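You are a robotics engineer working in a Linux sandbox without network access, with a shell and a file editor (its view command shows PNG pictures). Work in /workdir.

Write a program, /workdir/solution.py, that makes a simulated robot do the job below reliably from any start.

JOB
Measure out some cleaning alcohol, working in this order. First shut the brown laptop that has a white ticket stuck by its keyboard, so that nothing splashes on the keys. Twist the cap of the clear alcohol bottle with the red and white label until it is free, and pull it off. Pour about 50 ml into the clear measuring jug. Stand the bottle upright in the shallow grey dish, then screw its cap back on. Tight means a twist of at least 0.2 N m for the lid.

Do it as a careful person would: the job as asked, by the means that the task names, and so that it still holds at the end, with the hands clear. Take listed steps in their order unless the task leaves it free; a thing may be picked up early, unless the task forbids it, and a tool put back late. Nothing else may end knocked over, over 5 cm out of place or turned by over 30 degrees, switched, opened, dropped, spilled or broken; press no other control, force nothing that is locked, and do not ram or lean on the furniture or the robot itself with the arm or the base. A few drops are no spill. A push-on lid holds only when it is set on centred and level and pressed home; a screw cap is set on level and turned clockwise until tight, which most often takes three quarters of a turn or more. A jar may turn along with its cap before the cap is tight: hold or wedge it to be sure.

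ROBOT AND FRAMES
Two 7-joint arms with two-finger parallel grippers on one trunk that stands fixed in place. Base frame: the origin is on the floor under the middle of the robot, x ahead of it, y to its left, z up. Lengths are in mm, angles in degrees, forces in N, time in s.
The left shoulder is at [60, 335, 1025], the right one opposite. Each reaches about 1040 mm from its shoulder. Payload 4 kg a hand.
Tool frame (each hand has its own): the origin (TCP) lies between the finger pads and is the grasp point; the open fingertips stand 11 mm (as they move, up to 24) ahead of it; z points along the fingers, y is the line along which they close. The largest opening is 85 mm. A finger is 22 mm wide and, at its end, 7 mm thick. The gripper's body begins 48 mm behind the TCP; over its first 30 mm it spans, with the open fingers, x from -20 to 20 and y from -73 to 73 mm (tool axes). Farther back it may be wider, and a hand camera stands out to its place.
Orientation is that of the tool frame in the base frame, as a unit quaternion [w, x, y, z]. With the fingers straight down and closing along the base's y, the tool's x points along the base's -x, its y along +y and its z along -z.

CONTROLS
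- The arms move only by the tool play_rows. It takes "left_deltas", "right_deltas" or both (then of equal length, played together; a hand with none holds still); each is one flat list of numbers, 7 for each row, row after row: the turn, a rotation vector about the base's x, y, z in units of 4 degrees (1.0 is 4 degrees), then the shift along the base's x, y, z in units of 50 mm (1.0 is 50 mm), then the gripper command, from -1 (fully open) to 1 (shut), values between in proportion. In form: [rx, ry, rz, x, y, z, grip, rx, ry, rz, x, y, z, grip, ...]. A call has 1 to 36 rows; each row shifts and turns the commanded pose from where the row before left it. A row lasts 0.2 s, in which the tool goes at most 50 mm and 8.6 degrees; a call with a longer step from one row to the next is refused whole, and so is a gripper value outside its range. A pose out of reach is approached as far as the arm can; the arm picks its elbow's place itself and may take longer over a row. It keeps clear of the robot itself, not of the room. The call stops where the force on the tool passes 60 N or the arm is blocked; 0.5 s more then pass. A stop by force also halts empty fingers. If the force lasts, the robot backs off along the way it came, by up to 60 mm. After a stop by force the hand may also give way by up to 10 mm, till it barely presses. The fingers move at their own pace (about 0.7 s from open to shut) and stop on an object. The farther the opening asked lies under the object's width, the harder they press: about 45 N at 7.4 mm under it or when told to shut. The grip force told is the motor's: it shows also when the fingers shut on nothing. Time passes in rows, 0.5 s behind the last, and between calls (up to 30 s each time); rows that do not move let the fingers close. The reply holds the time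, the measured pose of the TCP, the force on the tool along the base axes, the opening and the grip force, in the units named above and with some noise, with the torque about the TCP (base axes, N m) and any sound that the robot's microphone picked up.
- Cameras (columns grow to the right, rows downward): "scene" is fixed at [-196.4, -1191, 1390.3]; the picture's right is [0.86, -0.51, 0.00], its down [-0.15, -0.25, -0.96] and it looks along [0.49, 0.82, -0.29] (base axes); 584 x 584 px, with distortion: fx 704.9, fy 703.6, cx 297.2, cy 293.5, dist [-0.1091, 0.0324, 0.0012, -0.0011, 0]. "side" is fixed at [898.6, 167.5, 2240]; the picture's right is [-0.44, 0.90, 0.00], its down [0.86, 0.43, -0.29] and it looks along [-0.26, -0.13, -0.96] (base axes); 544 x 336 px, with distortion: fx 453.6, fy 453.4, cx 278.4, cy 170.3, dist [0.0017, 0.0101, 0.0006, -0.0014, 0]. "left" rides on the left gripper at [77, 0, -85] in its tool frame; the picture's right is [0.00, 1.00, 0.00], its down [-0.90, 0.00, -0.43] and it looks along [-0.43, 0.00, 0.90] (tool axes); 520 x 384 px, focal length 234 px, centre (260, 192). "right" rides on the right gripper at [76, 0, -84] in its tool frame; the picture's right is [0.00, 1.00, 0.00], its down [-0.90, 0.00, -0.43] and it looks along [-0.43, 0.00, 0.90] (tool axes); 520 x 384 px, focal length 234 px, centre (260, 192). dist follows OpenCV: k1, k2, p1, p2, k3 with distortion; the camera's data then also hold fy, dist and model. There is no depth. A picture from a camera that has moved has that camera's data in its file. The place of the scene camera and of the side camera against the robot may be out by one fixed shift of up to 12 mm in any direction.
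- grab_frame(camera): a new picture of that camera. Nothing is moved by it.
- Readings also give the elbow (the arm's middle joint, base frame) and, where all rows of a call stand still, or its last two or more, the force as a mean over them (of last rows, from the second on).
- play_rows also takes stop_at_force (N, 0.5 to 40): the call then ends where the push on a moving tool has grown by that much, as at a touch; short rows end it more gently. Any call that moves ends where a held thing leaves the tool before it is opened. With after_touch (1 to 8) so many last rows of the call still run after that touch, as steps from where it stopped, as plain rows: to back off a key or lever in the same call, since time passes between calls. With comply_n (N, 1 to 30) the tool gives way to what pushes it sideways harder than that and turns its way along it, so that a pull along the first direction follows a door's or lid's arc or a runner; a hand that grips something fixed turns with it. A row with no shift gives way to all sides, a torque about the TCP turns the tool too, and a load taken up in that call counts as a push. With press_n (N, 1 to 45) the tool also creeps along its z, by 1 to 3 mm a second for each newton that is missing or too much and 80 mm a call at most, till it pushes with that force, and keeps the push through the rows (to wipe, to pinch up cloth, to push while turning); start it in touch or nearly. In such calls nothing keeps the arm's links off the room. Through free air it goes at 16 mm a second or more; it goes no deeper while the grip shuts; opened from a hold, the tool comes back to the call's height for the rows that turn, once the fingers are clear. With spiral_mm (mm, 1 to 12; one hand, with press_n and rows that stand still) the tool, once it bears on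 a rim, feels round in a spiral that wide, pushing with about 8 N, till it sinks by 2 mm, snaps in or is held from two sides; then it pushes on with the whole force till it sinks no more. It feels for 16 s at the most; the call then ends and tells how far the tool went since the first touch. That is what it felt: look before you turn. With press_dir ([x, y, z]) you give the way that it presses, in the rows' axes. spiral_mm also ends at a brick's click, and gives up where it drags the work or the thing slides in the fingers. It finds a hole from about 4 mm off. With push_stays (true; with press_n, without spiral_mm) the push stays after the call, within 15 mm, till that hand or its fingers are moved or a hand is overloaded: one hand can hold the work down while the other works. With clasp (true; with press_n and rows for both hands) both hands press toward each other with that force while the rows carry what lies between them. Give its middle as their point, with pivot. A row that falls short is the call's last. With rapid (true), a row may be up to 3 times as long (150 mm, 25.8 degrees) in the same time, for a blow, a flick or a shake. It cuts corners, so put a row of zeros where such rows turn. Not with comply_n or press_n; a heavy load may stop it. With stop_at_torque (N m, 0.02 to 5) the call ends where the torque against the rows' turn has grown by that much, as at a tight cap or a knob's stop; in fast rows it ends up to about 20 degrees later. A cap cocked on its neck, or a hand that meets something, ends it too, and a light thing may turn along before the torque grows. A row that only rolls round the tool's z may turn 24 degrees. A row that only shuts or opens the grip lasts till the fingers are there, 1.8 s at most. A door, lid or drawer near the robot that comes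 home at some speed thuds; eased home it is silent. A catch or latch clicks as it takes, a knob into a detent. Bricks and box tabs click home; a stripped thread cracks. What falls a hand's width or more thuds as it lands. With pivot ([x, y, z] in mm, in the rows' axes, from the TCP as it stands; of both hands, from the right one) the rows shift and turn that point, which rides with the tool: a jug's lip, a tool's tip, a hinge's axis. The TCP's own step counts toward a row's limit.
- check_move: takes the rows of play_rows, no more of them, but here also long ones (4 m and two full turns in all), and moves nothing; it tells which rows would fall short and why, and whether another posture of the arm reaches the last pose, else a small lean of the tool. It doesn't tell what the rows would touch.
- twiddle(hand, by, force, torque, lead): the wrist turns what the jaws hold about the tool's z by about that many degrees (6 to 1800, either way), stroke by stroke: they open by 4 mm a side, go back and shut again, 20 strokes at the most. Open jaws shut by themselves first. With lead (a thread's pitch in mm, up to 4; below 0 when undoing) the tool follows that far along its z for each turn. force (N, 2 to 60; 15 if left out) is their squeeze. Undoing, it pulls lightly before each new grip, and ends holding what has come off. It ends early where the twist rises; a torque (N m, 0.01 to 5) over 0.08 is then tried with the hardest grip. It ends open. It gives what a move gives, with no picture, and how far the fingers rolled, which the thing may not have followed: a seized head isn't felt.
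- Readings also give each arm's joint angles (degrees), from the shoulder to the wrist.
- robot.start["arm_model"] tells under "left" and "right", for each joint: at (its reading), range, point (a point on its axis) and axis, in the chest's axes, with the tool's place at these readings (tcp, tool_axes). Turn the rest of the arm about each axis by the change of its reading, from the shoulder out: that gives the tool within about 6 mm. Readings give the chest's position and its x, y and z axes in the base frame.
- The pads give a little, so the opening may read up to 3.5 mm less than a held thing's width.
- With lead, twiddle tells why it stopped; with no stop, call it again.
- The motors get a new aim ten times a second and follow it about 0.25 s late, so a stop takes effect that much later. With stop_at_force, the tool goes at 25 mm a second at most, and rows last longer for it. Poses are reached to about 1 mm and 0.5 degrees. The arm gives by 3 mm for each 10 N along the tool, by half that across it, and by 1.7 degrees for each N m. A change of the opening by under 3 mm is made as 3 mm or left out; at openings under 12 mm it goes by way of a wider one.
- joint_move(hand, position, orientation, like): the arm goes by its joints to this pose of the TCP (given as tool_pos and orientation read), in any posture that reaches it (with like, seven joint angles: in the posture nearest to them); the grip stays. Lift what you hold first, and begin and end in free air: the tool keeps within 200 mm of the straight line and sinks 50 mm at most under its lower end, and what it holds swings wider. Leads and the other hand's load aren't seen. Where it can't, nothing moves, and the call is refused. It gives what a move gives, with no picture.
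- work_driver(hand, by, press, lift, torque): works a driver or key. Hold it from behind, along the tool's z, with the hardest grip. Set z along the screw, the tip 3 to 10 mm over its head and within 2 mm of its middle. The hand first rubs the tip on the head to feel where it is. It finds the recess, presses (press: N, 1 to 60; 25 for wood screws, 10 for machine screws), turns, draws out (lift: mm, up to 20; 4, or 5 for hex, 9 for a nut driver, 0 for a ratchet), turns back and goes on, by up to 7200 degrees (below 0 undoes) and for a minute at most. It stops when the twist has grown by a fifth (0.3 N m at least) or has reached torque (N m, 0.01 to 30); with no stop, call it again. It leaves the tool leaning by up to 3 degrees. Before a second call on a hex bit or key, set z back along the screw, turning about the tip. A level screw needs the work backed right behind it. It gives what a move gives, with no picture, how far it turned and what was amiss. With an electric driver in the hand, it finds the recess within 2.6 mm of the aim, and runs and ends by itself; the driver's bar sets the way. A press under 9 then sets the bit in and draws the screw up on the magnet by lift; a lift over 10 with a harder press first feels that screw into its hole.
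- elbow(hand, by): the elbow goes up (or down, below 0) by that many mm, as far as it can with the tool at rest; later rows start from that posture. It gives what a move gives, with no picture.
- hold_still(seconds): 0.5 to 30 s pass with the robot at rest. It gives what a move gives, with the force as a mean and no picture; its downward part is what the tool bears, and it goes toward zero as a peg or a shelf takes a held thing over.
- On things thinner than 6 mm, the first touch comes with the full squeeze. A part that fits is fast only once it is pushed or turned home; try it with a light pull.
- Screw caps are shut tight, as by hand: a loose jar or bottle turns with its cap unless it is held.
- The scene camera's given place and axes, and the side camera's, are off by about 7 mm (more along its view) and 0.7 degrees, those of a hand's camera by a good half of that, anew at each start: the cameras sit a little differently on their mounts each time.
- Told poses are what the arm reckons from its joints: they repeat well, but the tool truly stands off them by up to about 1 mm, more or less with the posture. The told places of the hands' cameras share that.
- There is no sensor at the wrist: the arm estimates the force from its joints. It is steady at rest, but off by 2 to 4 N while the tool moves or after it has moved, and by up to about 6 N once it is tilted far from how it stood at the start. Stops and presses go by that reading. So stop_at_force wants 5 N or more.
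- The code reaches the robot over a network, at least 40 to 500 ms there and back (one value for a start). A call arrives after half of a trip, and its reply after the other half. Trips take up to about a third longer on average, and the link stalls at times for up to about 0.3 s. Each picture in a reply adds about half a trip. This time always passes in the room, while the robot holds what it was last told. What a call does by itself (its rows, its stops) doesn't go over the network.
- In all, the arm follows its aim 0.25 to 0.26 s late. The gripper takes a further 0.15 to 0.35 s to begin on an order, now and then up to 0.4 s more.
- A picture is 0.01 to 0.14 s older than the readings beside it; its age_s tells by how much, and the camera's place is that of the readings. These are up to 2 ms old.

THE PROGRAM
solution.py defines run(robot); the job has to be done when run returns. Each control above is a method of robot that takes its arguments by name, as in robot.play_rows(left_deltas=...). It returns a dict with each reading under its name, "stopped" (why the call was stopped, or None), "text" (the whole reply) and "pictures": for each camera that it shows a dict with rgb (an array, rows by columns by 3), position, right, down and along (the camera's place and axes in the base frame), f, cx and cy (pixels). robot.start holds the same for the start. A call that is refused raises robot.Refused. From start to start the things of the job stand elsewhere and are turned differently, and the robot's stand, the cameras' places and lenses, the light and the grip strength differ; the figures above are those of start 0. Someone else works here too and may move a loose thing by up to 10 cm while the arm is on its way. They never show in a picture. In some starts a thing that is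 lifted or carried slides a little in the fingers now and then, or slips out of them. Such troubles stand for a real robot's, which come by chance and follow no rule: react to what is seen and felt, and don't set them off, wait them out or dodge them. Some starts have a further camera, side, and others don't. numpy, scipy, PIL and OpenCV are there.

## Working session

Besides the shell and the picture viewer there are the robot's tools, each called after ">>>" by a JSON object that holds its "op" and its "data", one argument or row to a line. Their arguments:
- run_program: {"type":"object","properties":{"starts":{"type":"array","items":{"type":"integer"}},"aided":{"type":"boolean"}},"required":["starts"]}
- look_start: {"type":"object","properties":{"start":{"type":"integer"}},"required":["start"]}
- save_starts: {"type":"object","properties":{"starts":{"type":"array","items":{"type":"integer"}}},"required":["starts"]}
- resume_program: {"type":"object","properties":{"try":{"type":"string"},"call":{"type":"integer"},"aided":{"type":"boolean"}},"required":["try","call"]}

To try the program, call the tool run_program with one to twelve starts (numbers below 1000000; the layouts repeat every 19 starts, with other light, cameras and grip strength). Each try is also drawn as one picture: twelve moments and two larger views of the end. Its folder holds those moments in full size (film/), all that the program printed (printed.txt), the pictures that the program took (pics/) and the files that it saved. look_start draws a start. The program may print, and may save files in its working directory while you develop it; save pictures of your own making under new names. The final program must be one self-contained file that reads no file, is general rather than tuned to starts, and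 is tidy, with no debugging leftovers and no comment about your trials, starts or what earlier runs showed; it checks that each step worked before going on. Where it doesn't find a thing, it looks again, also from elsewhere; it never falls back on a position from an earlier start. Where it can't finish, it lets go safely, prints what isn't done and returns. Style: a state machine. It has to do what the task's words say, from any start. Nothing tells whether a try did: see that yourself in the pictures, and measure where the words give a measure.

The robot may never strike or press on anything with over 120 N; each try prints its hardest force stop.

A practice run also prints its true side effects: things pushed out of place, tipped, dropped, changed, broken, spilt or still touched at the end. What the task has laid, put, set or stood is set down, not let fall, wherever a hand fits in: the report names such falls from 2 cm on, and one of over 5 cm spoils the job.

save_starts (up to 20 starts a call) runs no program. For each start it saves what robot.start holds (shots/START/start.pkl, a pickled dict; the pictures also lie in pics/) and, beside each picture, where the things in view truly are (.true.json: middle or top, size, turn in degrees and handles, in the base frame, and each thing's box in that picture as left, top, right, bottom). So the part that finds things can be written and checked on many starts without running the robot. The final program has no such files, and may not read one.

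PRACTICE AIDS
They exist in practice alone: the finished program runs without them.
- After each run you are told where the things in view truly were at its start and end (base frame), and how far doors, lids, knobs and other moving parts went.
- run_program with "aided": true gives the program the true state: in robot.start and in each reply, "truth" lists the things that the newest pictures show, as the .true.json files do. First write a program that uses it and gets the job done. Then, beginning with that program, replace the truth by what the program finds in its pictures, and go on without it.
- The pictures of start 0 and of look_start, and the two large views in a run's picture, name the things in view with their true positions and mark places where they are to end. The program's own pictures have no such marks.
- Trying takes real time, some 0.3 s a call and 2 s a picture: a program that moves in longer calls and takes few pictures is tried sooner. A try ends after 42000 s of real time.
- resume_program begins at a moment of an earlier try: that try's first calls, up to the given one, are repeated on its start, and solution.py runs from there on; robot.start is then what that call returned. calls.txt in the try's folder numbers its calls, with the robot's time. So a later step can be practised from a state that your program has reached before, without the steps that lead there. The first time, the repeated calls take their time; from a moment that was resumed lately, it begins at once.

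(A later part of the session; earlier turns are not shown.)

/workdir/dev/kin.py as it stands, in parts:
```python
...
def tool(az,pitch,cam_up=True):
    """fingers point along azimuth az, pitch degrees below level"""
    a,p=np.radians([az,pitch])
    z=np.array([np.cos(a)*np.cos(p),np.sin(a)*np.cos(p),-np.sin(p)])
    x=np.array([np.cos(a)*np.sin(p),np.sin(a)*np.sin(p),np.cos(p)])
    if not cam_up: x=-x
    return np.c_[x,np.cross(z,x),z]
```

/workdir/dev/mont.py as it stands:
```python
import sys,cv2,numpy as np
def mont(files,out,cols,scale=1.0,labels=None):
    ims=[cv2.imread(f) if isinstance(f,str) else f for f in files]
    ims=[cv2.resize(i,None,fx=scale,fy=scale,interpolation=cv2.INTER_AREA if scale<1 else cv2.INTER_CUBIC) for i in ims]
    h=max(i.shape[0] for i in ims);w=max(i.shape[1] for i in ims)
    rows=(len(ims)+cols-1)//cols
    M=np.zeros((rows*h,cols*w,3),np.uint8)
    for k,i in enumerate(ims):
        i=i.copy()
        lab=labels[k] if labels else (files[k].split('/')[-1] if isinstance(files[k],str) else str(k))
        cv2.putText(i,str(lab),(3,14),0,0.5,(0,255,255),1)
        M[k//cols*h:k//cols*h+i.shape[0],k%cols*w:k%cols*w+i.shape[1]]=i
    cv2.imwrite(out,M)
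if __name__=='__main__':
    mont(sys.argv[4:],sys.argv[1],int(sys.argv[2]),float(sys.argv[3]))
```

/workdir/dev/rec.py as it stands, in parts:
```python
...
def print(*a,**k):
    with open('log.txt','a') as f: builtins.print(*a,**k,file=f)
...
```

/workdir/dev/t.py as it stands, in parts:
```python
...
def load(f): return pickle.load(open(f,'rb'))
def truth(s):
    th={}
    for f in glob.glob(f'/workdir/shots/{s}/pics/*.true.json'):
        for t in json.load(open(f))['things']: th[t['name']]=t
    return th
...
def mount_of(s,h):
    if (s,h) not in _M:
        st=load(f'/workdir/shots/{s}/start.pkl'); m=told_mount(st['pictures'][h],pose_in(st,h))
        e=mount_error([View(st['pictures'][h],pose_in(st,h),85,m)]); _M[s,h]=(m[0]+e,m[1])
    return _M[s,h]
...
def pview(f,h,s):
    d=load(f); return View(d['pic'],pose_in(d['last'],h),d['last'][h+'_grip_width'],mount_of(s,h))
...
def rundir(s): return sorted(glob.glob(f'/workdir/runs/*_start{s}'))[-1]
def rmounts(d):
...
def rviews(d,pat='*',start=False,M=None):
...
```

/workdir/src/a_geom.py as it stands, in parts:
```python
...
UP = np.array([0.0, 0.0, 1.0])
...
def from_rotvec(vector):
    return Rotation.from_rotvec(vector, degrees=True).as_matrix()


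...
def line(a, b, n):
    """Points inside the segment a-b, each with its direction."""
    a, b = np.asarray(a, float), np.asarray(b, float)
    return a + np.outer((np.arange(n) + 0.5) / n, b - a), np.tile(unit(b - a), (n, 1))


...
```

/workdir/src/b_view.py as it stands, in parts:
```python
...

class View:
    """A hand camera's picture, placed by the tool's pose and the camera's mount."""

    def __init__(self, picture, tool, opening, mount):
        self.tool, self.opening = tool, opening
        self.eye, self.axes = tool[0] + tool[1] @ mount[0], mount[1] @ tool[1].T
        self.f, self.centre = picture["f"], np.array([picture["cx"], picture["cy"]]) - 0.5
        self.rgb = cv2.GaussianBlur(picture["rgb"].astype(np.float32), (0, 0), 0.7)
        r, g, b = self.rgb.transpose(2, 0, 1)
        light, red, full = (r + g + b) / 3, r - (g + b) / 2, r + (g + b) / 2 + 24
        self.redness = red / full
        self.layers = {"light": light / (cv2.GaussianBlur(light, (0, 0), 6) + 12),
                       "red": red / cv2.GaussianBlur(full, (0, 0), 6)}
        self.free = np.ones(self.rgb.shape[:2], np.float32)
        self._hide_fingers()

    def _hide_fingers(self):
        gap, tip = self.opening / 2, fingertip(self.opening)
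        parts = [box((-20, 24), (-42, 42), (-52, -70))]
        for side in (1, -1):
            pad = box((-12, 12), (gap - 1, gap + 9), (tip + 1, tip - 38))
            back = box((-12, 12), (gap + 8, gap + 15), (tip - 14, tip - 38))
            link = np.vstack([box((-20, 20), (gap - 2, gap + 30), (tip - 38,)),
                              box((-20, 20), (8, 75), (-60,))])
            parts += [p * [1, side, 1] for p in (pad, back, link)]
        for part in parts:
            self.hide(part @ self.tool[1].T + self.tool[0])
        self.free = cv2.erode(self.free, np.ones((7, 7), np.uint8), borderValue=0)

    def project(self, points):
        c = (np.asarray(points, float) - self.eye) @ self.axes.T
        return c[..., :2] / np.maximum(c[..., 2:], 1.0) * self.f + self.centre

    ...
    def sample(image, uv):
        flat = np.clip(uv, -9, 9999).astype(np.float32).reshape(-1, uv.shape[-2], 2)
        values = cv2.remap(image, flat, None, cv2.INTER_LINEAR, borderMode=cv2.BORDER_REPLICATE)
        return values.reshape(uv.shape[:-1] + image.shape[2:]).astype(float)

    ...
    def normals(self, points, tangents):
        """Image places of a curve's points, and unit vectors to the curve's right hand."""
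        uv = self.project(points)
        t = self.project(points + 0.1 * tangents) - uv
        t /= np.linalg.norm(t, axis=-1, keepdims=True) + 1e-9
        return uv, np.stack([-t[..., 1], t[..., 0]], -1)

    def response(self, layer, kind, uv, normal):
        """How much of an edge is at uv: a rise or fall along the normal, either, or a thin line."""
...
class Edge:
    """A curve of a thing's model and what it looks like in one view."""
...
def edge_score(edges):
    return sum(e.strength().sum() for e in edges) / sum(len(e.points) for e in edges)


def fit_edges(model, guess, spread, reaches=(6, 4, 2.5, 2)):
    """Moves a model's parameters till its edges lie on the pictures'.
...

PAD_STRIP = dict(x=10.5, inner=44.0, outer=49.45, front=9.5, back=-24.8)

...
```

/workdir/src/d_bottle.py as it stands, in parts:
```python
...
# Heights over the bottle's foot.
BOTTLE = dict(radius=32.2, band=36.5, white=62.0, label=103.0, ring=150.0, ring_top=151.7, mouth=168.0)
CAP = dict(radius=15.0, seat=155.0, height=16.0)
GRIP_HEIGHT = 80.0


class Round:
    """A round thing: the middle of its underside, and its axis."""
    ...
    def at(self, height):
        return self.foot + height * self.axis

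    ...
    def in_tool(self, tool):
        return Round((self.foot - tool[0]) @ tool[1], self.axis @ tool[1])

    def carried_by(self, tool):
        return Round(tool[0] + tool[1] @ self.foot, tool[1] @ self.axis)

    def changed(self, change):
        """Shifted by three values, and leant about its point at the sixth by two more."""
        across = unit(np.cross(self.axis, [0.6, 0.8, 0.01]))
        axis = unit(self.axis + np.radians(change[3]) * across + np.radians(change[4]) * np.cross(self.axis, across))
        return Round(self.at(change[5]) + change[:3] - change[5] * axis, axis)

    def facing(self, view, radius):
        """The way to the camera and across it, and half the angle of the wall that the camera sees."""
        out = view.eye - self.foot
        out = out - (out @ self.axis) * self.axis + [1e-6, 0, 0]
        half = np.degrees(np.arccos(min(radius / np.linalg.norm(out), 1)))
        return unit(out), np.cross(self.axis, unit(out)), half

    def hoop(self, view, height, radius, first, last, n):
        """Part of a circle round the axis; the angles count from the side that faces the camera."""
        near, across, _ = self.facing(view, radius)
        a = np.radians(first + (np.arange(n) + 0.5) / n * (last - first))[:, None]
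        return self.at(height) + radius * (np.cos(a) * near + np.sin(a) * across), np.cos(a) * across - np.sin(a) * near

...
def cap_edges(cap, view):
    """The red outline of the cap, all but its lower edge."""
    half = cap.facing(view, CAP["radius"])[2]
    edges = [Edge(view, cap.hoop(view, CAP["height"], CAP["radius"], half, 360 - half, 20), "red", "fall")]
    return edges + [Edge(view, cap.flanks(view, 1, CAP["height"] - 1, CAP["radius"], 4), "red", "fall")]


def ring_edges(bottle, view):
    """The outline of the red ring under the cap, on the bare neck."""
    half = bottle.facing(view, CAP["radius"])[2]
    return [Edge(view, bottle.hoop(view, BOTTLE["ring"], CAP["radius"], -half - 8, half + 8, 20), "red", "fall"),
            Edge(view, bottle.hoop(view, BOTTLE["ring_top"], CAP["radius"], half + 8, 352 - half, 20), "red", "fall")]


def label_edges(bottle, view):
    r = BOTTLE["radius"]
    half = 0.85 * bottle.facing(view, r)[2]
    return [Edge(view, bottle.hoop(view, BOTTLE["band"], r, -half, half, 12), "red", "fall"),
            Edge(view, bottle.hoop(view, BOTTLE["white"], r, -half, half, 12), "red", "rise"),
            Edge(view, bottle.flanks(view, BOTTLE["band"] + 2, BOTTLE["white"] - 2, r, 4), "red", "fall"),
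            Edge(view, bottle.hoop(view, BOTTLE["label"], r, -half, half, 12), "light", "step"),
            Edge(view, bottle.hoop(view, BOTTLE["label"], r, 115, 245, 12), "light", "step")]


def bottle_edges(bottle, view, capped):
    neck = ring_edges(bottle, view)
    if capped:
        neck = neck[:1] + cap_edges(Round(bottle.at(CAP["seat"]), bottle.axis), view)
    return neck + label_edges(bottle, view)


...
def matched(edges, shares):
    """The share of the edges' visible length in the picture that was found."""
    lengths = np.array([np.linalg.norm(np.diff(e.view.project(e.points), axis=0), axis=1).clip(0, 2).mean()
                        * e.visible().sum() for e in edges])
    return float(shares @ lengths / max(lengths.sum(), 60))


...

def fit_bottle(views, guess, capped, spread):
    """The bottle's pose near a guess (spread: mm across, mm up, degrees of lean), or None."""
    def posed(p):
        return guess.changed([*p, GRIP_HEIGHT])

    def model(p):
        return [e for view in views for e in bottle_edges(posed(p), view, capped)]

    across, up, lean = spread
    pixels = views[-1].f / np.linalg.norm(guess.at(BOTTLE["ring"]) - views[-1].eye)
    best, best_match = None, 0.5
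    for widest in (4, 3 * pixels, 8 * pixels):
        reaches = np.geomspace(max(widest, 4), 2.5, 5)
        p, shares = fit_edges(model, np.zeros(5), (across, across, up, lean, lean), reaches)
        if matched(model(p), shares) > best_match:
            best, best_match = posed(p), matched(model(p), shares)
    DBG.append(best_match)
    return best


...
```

View /workdir/view/a.png

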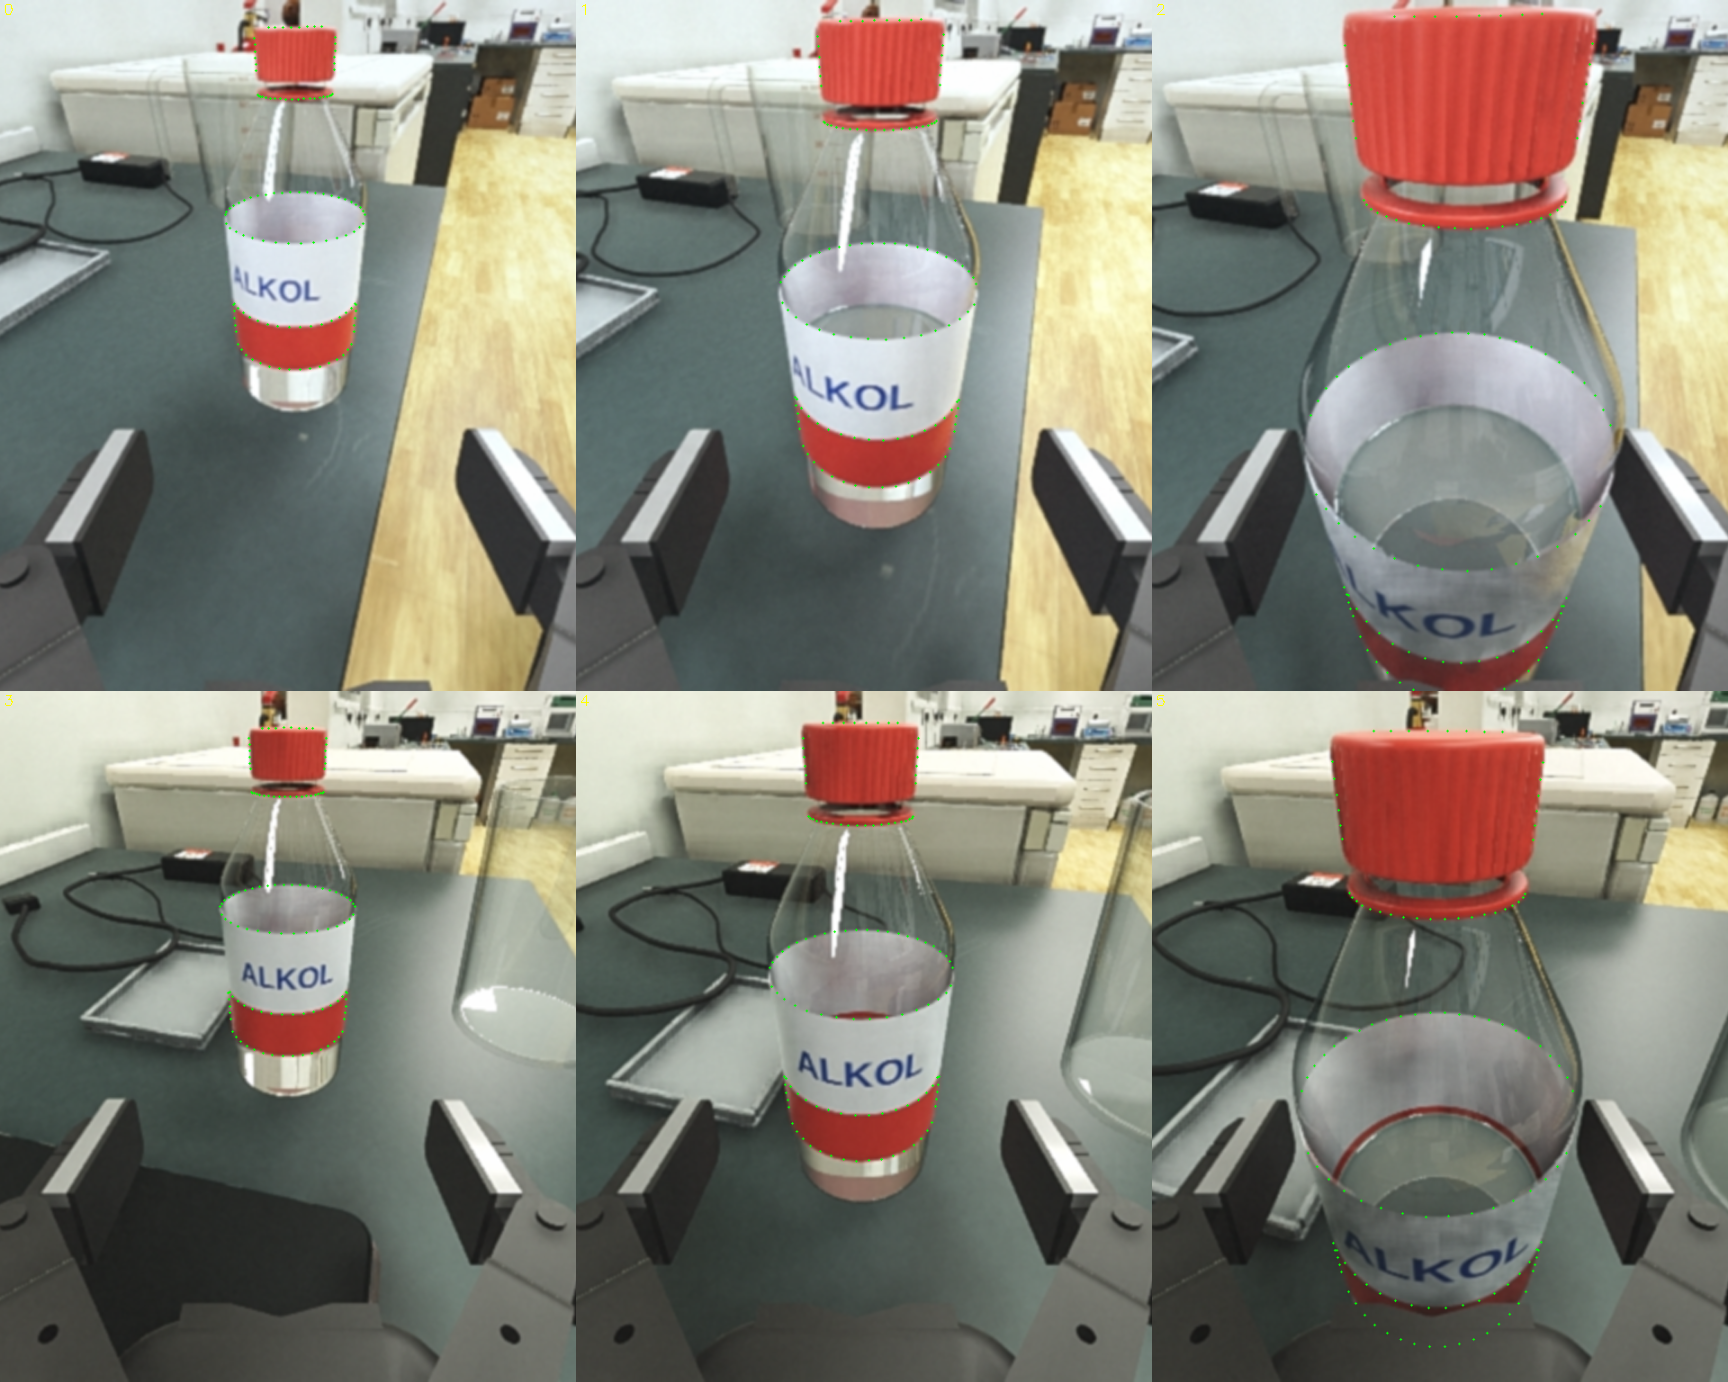

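```bash
cd /workdir; rm -f runs/*/mounts.pk; sed -i 's/front=9.5, back=-24.8/front=7.8, back=-26.5/' src/b_view.py; python3 - <<'EOF'
p='src/d_bottle.py'; s=open(p).read()
s=s.replace("BOTTLE = dict(radius=32.2, band=36.5, white=62.0, label=103.0, ring=150.0, ring_top=151.7, mouth=168.0)","BOTTLE = dict(radius=32.4, inner=31.2, band=34.3, white=60.2, label=101.6, ring=150.0, ring_top=151.7, mouth=168.0)")
a=s.index('    def changed(self'); b=s.index('    def facing(')
s=s[:a]+'''    def changed(self, shift, spin=(0, 0, 0)):
        """Shifted, and turned about the height at which it is gripped."""
        axis = from_rotvec(np.array(spin, float)) @ self.axis
        return Round(self.at(GRIP_HEIGHT) + shift - GRIP_HEIGHT * axis, axis)

'''+s[b:]
s=s.replace('''            Edge(view, bottle.hoop(view, BOTTLE["label"], r, 115, 245, 12), "light", "step")]''','''            Edge(view, bottle.hoop(view, BOTTLE["label"], r, 85, 275, 24), "light", "step")]''')
s=s.replace('''bottle.hoop(view, BOTTLE["ring"], CAP["radius"], -half - 8, half + 8, 20)''','''bottle.hoop(view, BOTTLE["ring"], RING_RADIUS, -half - 4, half + 4, 20)''')
s=s.replace('''bottle.hoop(view, BOTTLE["ring_top"], CAP["radius"], half + 8, 352 - half, 20)''','''bottle.hoop(view, BOTTLE["ring_top"], RING_RADIUS, half + 8, 352 - half, 20)''')
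s=s.replace("GRIP_HEIGHT = 80.0\n","RING_RADIUS, GRIP_HEIGHT = 14.85, 80.0\n")
a=s.index('def fit_bottle('); 
s=s[:a]+'''def fit_standing(views, guess, capped, rise):
    """The upright bottle near a guess, whose height may be off by rise, or None."""
    def model(p):
        return [e for view in views for e in bottle_edges(guess.changed(p), view, capped)]

    pixels = views[-1].f / np.linalg.norm(guess.at(GRIP_HEIGHT) - views[-1].eye)
    shift, shares = fit_edges(model, np.zeros(3), (4, 4, rise), np.geomspace(max(5 * pixels, 5), 2.5, 5))
    DBG.append(matched(model(shift), shares))
    return guess.changed(shift) if matched(model(shift), shares) > 0.5 else None


def fit_held(view, guess, capped):
    """The bottle in the camera's own hand, where it may have slid and turned between the pads, or None."""
    across = view.tool[1][:, 1]

    def posed(p):
        return guess.changed(p[:3], p[3] * across)

    def model(p):
        ring, label = ring_edges(posed(p), view), label_edges(posed(p), view)
        return ring[:1 if capped else 2] + [label[1], *label[3:]]

    tries = [np.array([*(slid * guess.axis + out * np.cross(across, guess.axis)), lean])
             for slid in np.arange(-24, 12.1, 0.75) for out in (-3, 0, 3) for lean in (-4, -2, 0, 2, 4)]
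    best, best_match = None, 0.5
    for start in [np.zeros(4), max(tries, key=lambda p: edge_score(model(p)))]:
        p, shares = fit_edges(model, start, (2, 2, 2, 1.5), (7, 5, 3, 2.5))
        if shares.mean() > best_match and shares[0] > 0.5:
            best, best_match = posed(p), shares.mean()
        if best_match > 0.75:
            break
    DBG.append(best_match)
    return best


def cap_height(view, bottle):
    """The height of the cap's lower edge over the bottle's foot, or None if no cap is on the neck."""
    def step(height):
        uv, normal = view.normals(*bottle.hoop(view, height, CAP["radius"], -45, 45, 24))
        red = [view.sample(view.redness, view.project(bottle.hoop(view, height + up, CAP["radius"], -45, 45, 24)[0]))
               for up in (1.5, 4, 6.5)]
        return np.mean(view.response("red", "fall", uv, normal).clip(0) * (np.min(red, 0) > 0.2))

    height = max(np.arange(BOTTLE["ring_top"] + 1.5, BOTTLE["mouth"] + 1, 0.1), key=step)
    DBG.append(step(height))
    return float(height) if step(height) > 0.03 else None


def liquid_level(view, bottle):
    """The height at which the liquid's surface covers the far inside of the label, or None if it lies lower."""
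    heights = np.arange(BOTTLE["label"] - 4, BOTTLE["band"] - 6, -0.25)
    uv = view.project(np.array([bottle.hoop(view, h, BOTTLE["inner"], 135, 225, 45)[0] for h in heights]))
    red = np.median(view.sample(view.redness, uv), 1)
    colour = np.log(view.sample(view.rgb, uv) + 12)
    plain = np.median(red[:20])
    band = np.flatnonzero((red > plain + 0.5 * (red.max() - plain)) & (heights < BOTTLE["white"] + 3))
    if red.max() > plain + 0.06 and len(band):
        level = heights[band[-1]]
        return float(level) if level > BOTTLE["band"] + 2.5 else None
    steps = np.linalg.norm(np.median(colour[8:] - colour[:-8], 1), axis=1) * (heights[4:-4] > BOTTLE["white"] - 1.5)
    DBG.append(steps.max())
    return float(heights[4:-4][np.flatnonzero(steps > 0.97 * steps.max())[0]]) if steps.max() > 0.04 else None


def fit_cap(view, guess, spread):
    """The cap seen from above near a guess, or None."""
    def model(p):
        return cap_edges(guess.changed(p), view)

    p, shares = fit_edges(model, np.zeros(3), spread, (16, 8, 4, 2.5))
    return guess.changed(p) if shares[0] > 0.5 else None


def fit_neck(view, guess):
    """The open bottle seen from above near a guess, by the ring on its neck, or None."""
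    def model(p):
        return ring_edges(guess.changed(p), view)

    p, shares = fit_edges(model, np.zeros(3), (4, 4, 0.5), (8, 4, 2.5))
    return guess.changed(p) if matched(model(p), shares) > 0.5 else None
DBG=[]
'''
open(p,'w').write(s)
EOF
cat > /tmp/a.py <<'EOF'
exec(open('/workdir/dev/t.py').read())
NOM=Round([-78.3,0,16.6],[0.978,0,-0.208])
def one(v,cp,nom=NOM):
    DBG.clear(); t=time.time(); b=fit_held(v,nom.carried_by(v.tool),cp); h=b.in_tool(v.tool); c=np.array(v.truth['alcohol bottle']['centre'])
    ch=cap_height(v,b); lv=liquid_level(v,b)
    print(v.name[:12],'err',b.at(84)-c,'lean %.1f'%(np.degrees(np.arcsin(-h.axis[2]))),'cap',ch and round(ch,1),'level',lv and round(lv,2),np.round(DBG,2),'%.1fs'%(time.time()-t)); return b
for s in (120,121,122,123):
    V=rviews(rundir(s)); c=np.array(V[5].truth['alcohol bottle']['centre'])-[0,0,84]
    print(s,[fit_standing(V[5:k],Round(c+[2,-2,3]),True,4).foot-c for k in (6,7,8)])
    for k,cp in ((8,True),(10,True),(13,True),(-1,False)): one(V[k],cp)
for n in ('l_0','l_done84','l_done87','l_done90'):
    f='/workdir/runs/007_start4/%s.pkl'%n; v=pview(f,'left',4); v.truth=load(f)['truth']; v.name=n; one(v,False,Round([-75.3,0,20.2],[.966,0,-.259]))
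EOF
python3 /tmp/a.py
```

```text
120 [array([-2.75,  7.28,  5.52]), array([ 0.47,  0.16, -0.38]), array([ 0.79,  0.04, -0.15])]
009_take_bot err [ 1.39 -0.76 -0.72] lean 10.5 cap 155.3 level 74.6 [0.75 0.21 0.34] 0.9s
011_uncap_le err [ 0.68 -0.32 -0.54] lean 10.6 cap 156.2 level 75.1 [0.77 0.19 0.22] 0.9s
014_uncap_le err [ 1.76 -0.67 -0.72] lean 8.7 cap 159.2 level 75.85 [0.69 0.15 0.32] 1.1s
016_uncap_le err [ 0.73  0.79 -0.15] lean 8.5 cap None level 75.85 [0.82 0.   0.46] 1.2s
121 [array([-1.82,  7.19,  5.48]), array([ 0.01, -0.19, -0.63]), array([ 0.02, -0.29, -0.5 ])]
009_take_bot err [-0.64 -0.29 -0.12] lean 11.8 cap 155.1 level 59.1 [0.68 0.26] 1.2s
011_uncap_le err [0.14 0.1  0.04] lean 11.8 cap 156.2 level 59.35 [0.68 0.16] 1.0s
014_uncap_le err [-0.13  0.54 -0.46] lean 13.2 cap 158.0 level 58.6 [0.66 0.21] 1.0s
016_uncap_le err [-0.51  0.27 -0.1 ] lean 13.4 cap None level 58.6 [0.75 0.  ] 1.0s
122 [array([-1.27,  0.01,  0.41]), array([-0.98,  0.05,  0.34]), array([-0.84,  0.06,  0.29])]
009_take_bot err [-0.91 -0.82 -0.11] lean 11.7 cap 155.1 level 75.6 [0.78 0.22 0.37] 1.1s
011_uncap_le err [ 0.13 -0.65 -0.14] lean 11.2 cap 156.2 level 75.6 [0.84 0.2  0.41] 1.1s
014_uncap_le err [-0.81  0.69 -0.18] lean 10.5 cap 158.8 level 66.1 [0.8  0.16 0.4 ] 0.9s
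016_uncap_le err [-0.76  0.04 -0.4 ] lean 9.9 cap None level 65.6 [0.81 0.   0.47] 1.0s
123 [array([-0.49, -0.52,  0.35]), array([-0.45,  0.17,  0.35]), array([-0.13,  0.12,  0.24])]
009_take_bot err [0.49 0.49 0.05] lean 11.9 cap 155.1 level 55.1 [0.71 0.21] 1.1s
011_uncap_le err [-0.53  0.37 -0.14] lean 12.4 cap 156.0 level 55.1 [0.76 0.1 ] 0.9s
014_uncap_le err [ 0.45  0.57 -0.06] lean 10.0 cap 158.6 level 56.35 [0.71 0.09] 1.2s
016_uncap_le err [-0.33  0.52 -0.26] lean 9.6 cap None level 56.1 [0.68 0.  ] 1.1s
l_0 err [ 0.29 -1.39  0.05] lean 17.6 cap None level 71.35 [0.76 0.   0.38] 1.0s
l_done84 err [-0.49 -1.41  0.11] lean 17.6 cap None level 69.6 [0.84 0.   0.39] 1.0s
l_done87 err [ 0.42 -1.27 -0.24] lean 17.6 cap None level 56.35 [0.81 0.  ] 1.0s
l_done90 err [ 0.13 -1.05  0.47] lean 17.6 cap None level 43.85 [0.75 0.  ] 1.1s
```

```bash
cd /workdir; cat > /tmp/a.py <<'EOF'
exec(open('/workdir/dev/t.py').read())
NOM=Round([-78.3,0,16.6],[0.978,0,-0.208])
ims=[]
def one(v,cp,nom=NOM):
    b=fit_held(v,nom.carried_by(v.tool),cp)
    hs=np.arange(110,20,-.2); uv=v.project(np.array([b.hoop(v,h,31.2,110,250,240)[0] for h in hs]))
    im=v.sample(v.rgb,uv).astype(np.uint8)[...,::-1].copy()
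    for h in range(20,110,10): cv2.putText(im,str(h),(0,int((110-h)/.2)+4),0,.35,(0,255,0)); cv2.line(im,(18,int((110-h)/.2)),(26,int((110-h)/.2)),(0,255,0))
    ims.append(im)
for s in (120,121,122,123):
    V=rviews(rundir(s))
    for k,cp in ((8,True),(13,True),(-1,False)): one(V[k],cp)
for n in ('l_0','l_done84','l_done87','l_done90'):
    f='/workdir/runs/007_start4/%s.pkl'%n; v=pview(f,'left',4); one(v,False,Round([-75.3,0,20.2],[.966,0,-.259]))
mont(ims,'/workdir/view/a.png',8)
EOF
python3 /tmp/a.py
```

```text
(no output)
```

View /workdir/view/a.png

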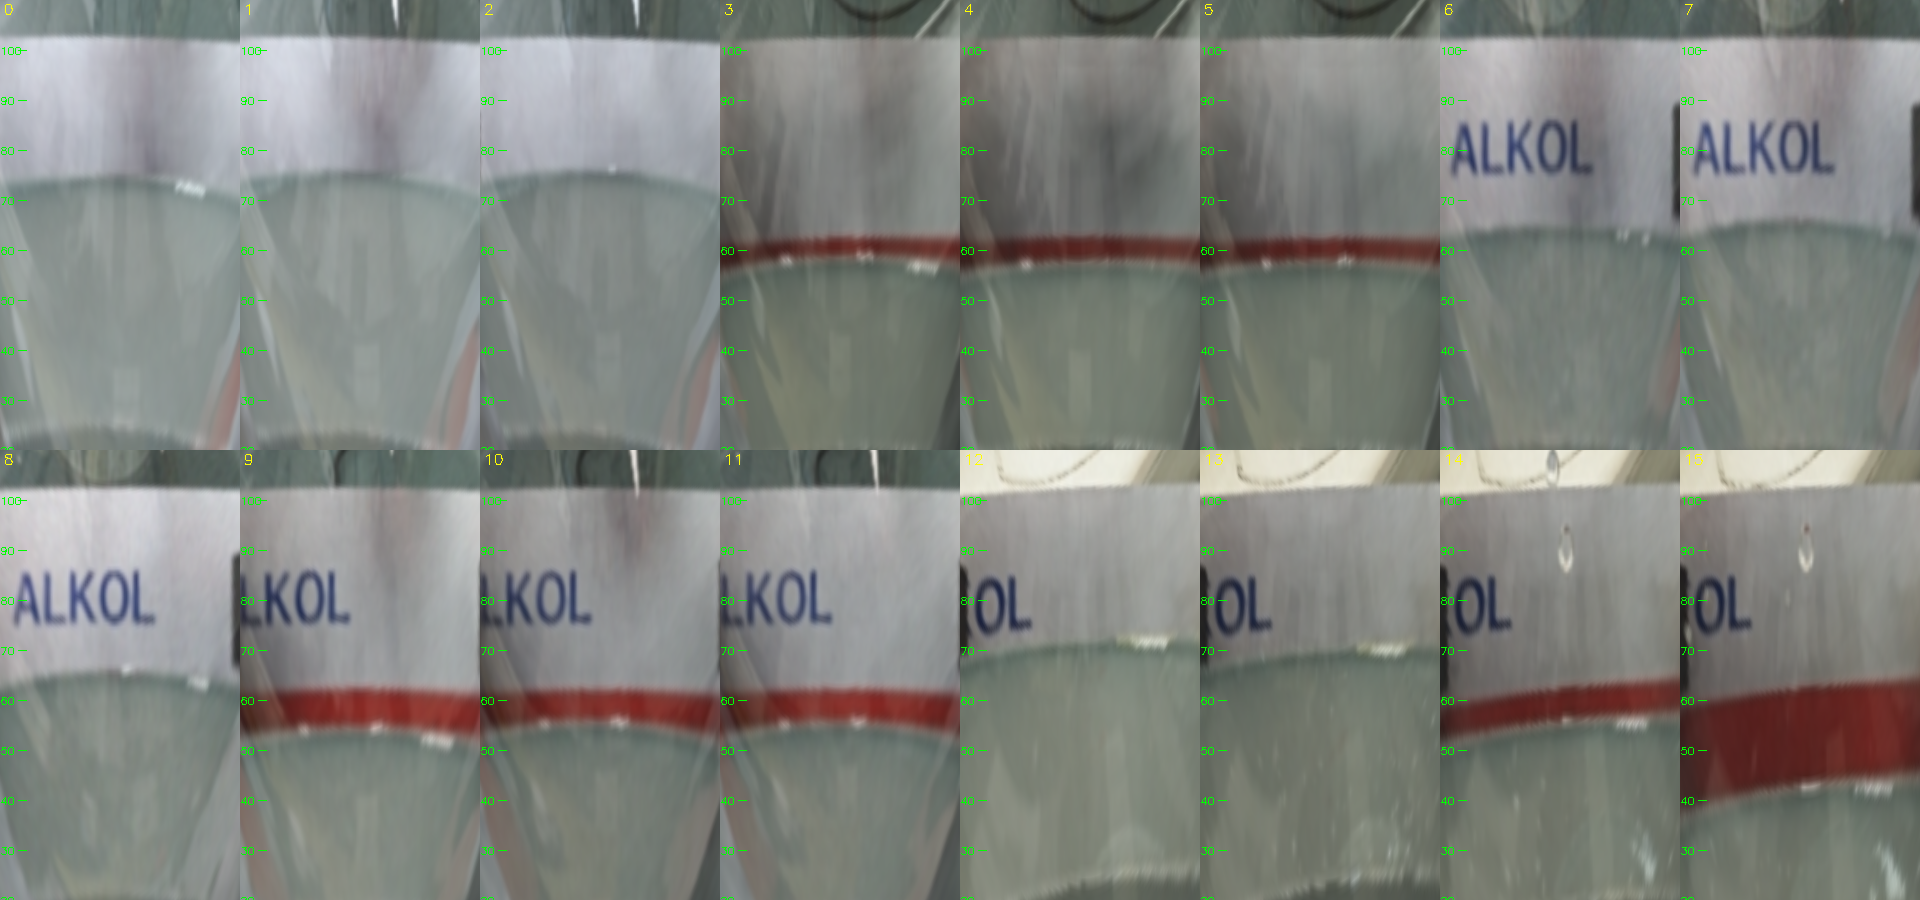

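```bash
cd /workdir; python3 - <<'EOF'
p='src/b_view.py'; s=open(p).read()
s=s.replace('''class View:
''','''def turned_mount(mount, spin):
    """The mount turned about the open pads, which keeps them where they are in the picture."""
    pads, q = np.array([10.0, 0, -10]), from_rotvec(spin)
    return pads + q @ (mount[0] - pads), mount[1] @ q.T


class View:
''')
s=s.replace('''        self.eye, self.axes = tool[0] + tool[1] @ mount[0], mount[1] @ tool[1].T
''','''        self.mount_at(mount)
''')
s=s.replace('''    def _hide_fingers(self):''','''    def mount_at(self, mount):
        self.eye, self.axes = self.tool[0] + self.tool[1] @ mount[0], mount[1] @ self.tool[1].T
        return self

    def _hide_fingers(self):''')
open(p,'w').write(s)
p='src/d_bottle.py'; s=open(p).read()
s=s.replace('''def fit_held(''','''def fit_with_mount(views, guess, capped, mount):
    """The upright bottle and the camera's true mount, from pictures taken on the way to the bottle."""
    def mounted(p):
        place, axes = turned_mount(mount, p[3:6])
        return place + p[6:], axes

    def model(p):
        return [e for view in views for e in bottle_edges(guess.changed(p[:3]), view.mount_at(mounted(p)), capped)]

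    p, shares = fit_edges(model, np.zeros(9), (3, 3, 3, 0.4, 0.4, 0.4, 0.3, 0.3, 0.3), (7, 4, 2.5, 2))
    DBG.append(p.round(2))
    return (guess.changed(p[:3]), mounted(p)) if matched(model(p), shares) > 0.5 else (None, mount)


def fit_held(''')
s=s.replace('''    return guess.changed(p) if shares[0] > 0.5 else None
''','''    return guess.changed(p) if shares[0] > 0.5 else None
''')
open(p,'w').write(s)
EOF
cat > /tmp/a.py <<'EOF'
exec(open('/workdir/dev/t.py').read())
NOM=Round([-78.3,0,16.6],[0.978,0,-0.208])
def one(v,cp,m,nom=NOM,z0=60):
    v.mount_at(m); DBG.clear(); b=fit_held(v,nom.carried_by(v.tool),cp); h=b.in_tool(v.tool); c=np.array(v.truth['alcohol bottle']['centre'])
    def model(p): return [Edge(v,Round(b.at(p[0])-p[0]*UP).hoop(v,p[0],p[1],100,260,60),'red' if z0<60 else 'light','rise',0.02)]
    p,sh=fit_edges(model,[z0+2,29.5],(4,2),(8,5,3,2))
    def model2(p): return [Edge(v,b.hoop(v,p[0],p[1],100,260,60),'red','fall',0.02)]
    p2,_=fit_edges(model2,[60.2,32.4],(4,2),(8,5,3,2))
    print(v.name[:12],'err',b.at(84)-c,'lean %.1f'%(np.degrees(np.arcsin(-h.axis[2]))),np.round(DBG,2),'level,r',p,sh,p2 if z0<60 else '')
for s,z0 in ((120,75),(121,58),(122,65),(123,55)):
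    V=rviews(rundir(s)); c=np.array(V[5].truth['alcohol bottle']['centre'])-[0,0,84]
    b,m=fit_with_mount(V[5:8],Round(c+[1,-1,1]),True,rmounts(rundir(s))['left']); print(s,b.foot-c,DBG[-1][3:])
    for k,cp in ((8,True),(10,True)): one(V[k],cp,m,z0=z0)
V=[pview('/workdir/runs/003_start4/%s.pkl'%n,'left',4) for n in ('l_pre','l_at')]
c=np.array([562,-100,760.]); b,m=fit_with_mount(V,Round(c),True,mount_of(4,'left')); print(4,b.foot-c,DBG[-1][3:])
for n,z0 in (('l_0',71),('l_done84',70),('l_done87',56),('l_done90',44)):
    f='/workdir/runs/007_start4/%s.pkl'%n; v=pview(f,'left',4); v.truth=load(f)['truth']; v.name=n; one(v,False,m,Round([-75.3,0,20.2],[.966,0,-.259]),z0)
EOF
python3 /tmp/a.py
```

```text
120 [0.78 0.34 0.49] [ 0.37  0.55  0.37  0.    0.   -0.02]
009_take_bot err [ 1.05 -0.87 -0.66] lean 10.9 [0.82] level,r [77.65 27.64] [0.86] 
011_uncap_le err [ 0.31 -0.43 -0.43] lean 11.1 [0.78] level,r [77.48 27.75] [0.96] 
121 [ 0.15  0.04 -0.06] [ 0.08  0.28 -0.17  0.02 -0.01  0.02]
009_take_bot err [-0.36 -0.41 -0.15] lean 12.0 [0.69] level,r [60.94 29.08] [1.] [63.39 30.33]
011_uncap_le err [0.34 0.05 0.07] lean 12.0 [0.69] level,r [60.87 29.15] [1.] [63.55 30.34]
122 [-0.61  0.1   0.24] [ 0.2  -0.07 -0.15  0.01 -0.01  0.01]
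009_take_bot err [-0.85 -0.65 -0.05] lean 11.7 [0.77] level,r [66.34 29.5 ] [0.94] 
011_uncap_le err [-0.14  0.05  0.29] lean 11.4 [0.74] level,r [66.91 29.14] [0.92] 
123 [0.05 0.09 0.18] [ 0.28 -0.07 -0.07 -0.   -0.01  0.03]
009_take_bot err [0.5  0.47 0.03] lean 11.8 [0.72] level,r [57.17 29.02] [1.] [63.36 29.99]
011_uncap_le err [-0.5   0.36 -0.15] lean 12.3 [0.76] level,r [57.76 28.62] [1.] [62.13 30.98]
4 [-0.43 -0.32  0.48] [-0.4  -0.77 -0.55 -0.01 -0.   -0.  ]
l_0 err [ 0.68 -1.   -0.18] lean 16.7 [0.91] level,r [76.12 28.25] [0.96] 
l_done84 err [-0.13 -0.92 -0.09] lean 16.7 [0.91] level,r [74.68 27.97] [0.94] 
l_done87 err [ 0.81 -0.91 -0.49] lean 16.7 [0.94] level,r [59.68 29.44] [1.] [63.1  30.74]
l_done90 err [ 0.54 -0.7   0.21] lean 16.7 [0.9] level,r [47.62 29.21] [1.] [63.39 30.55]
```

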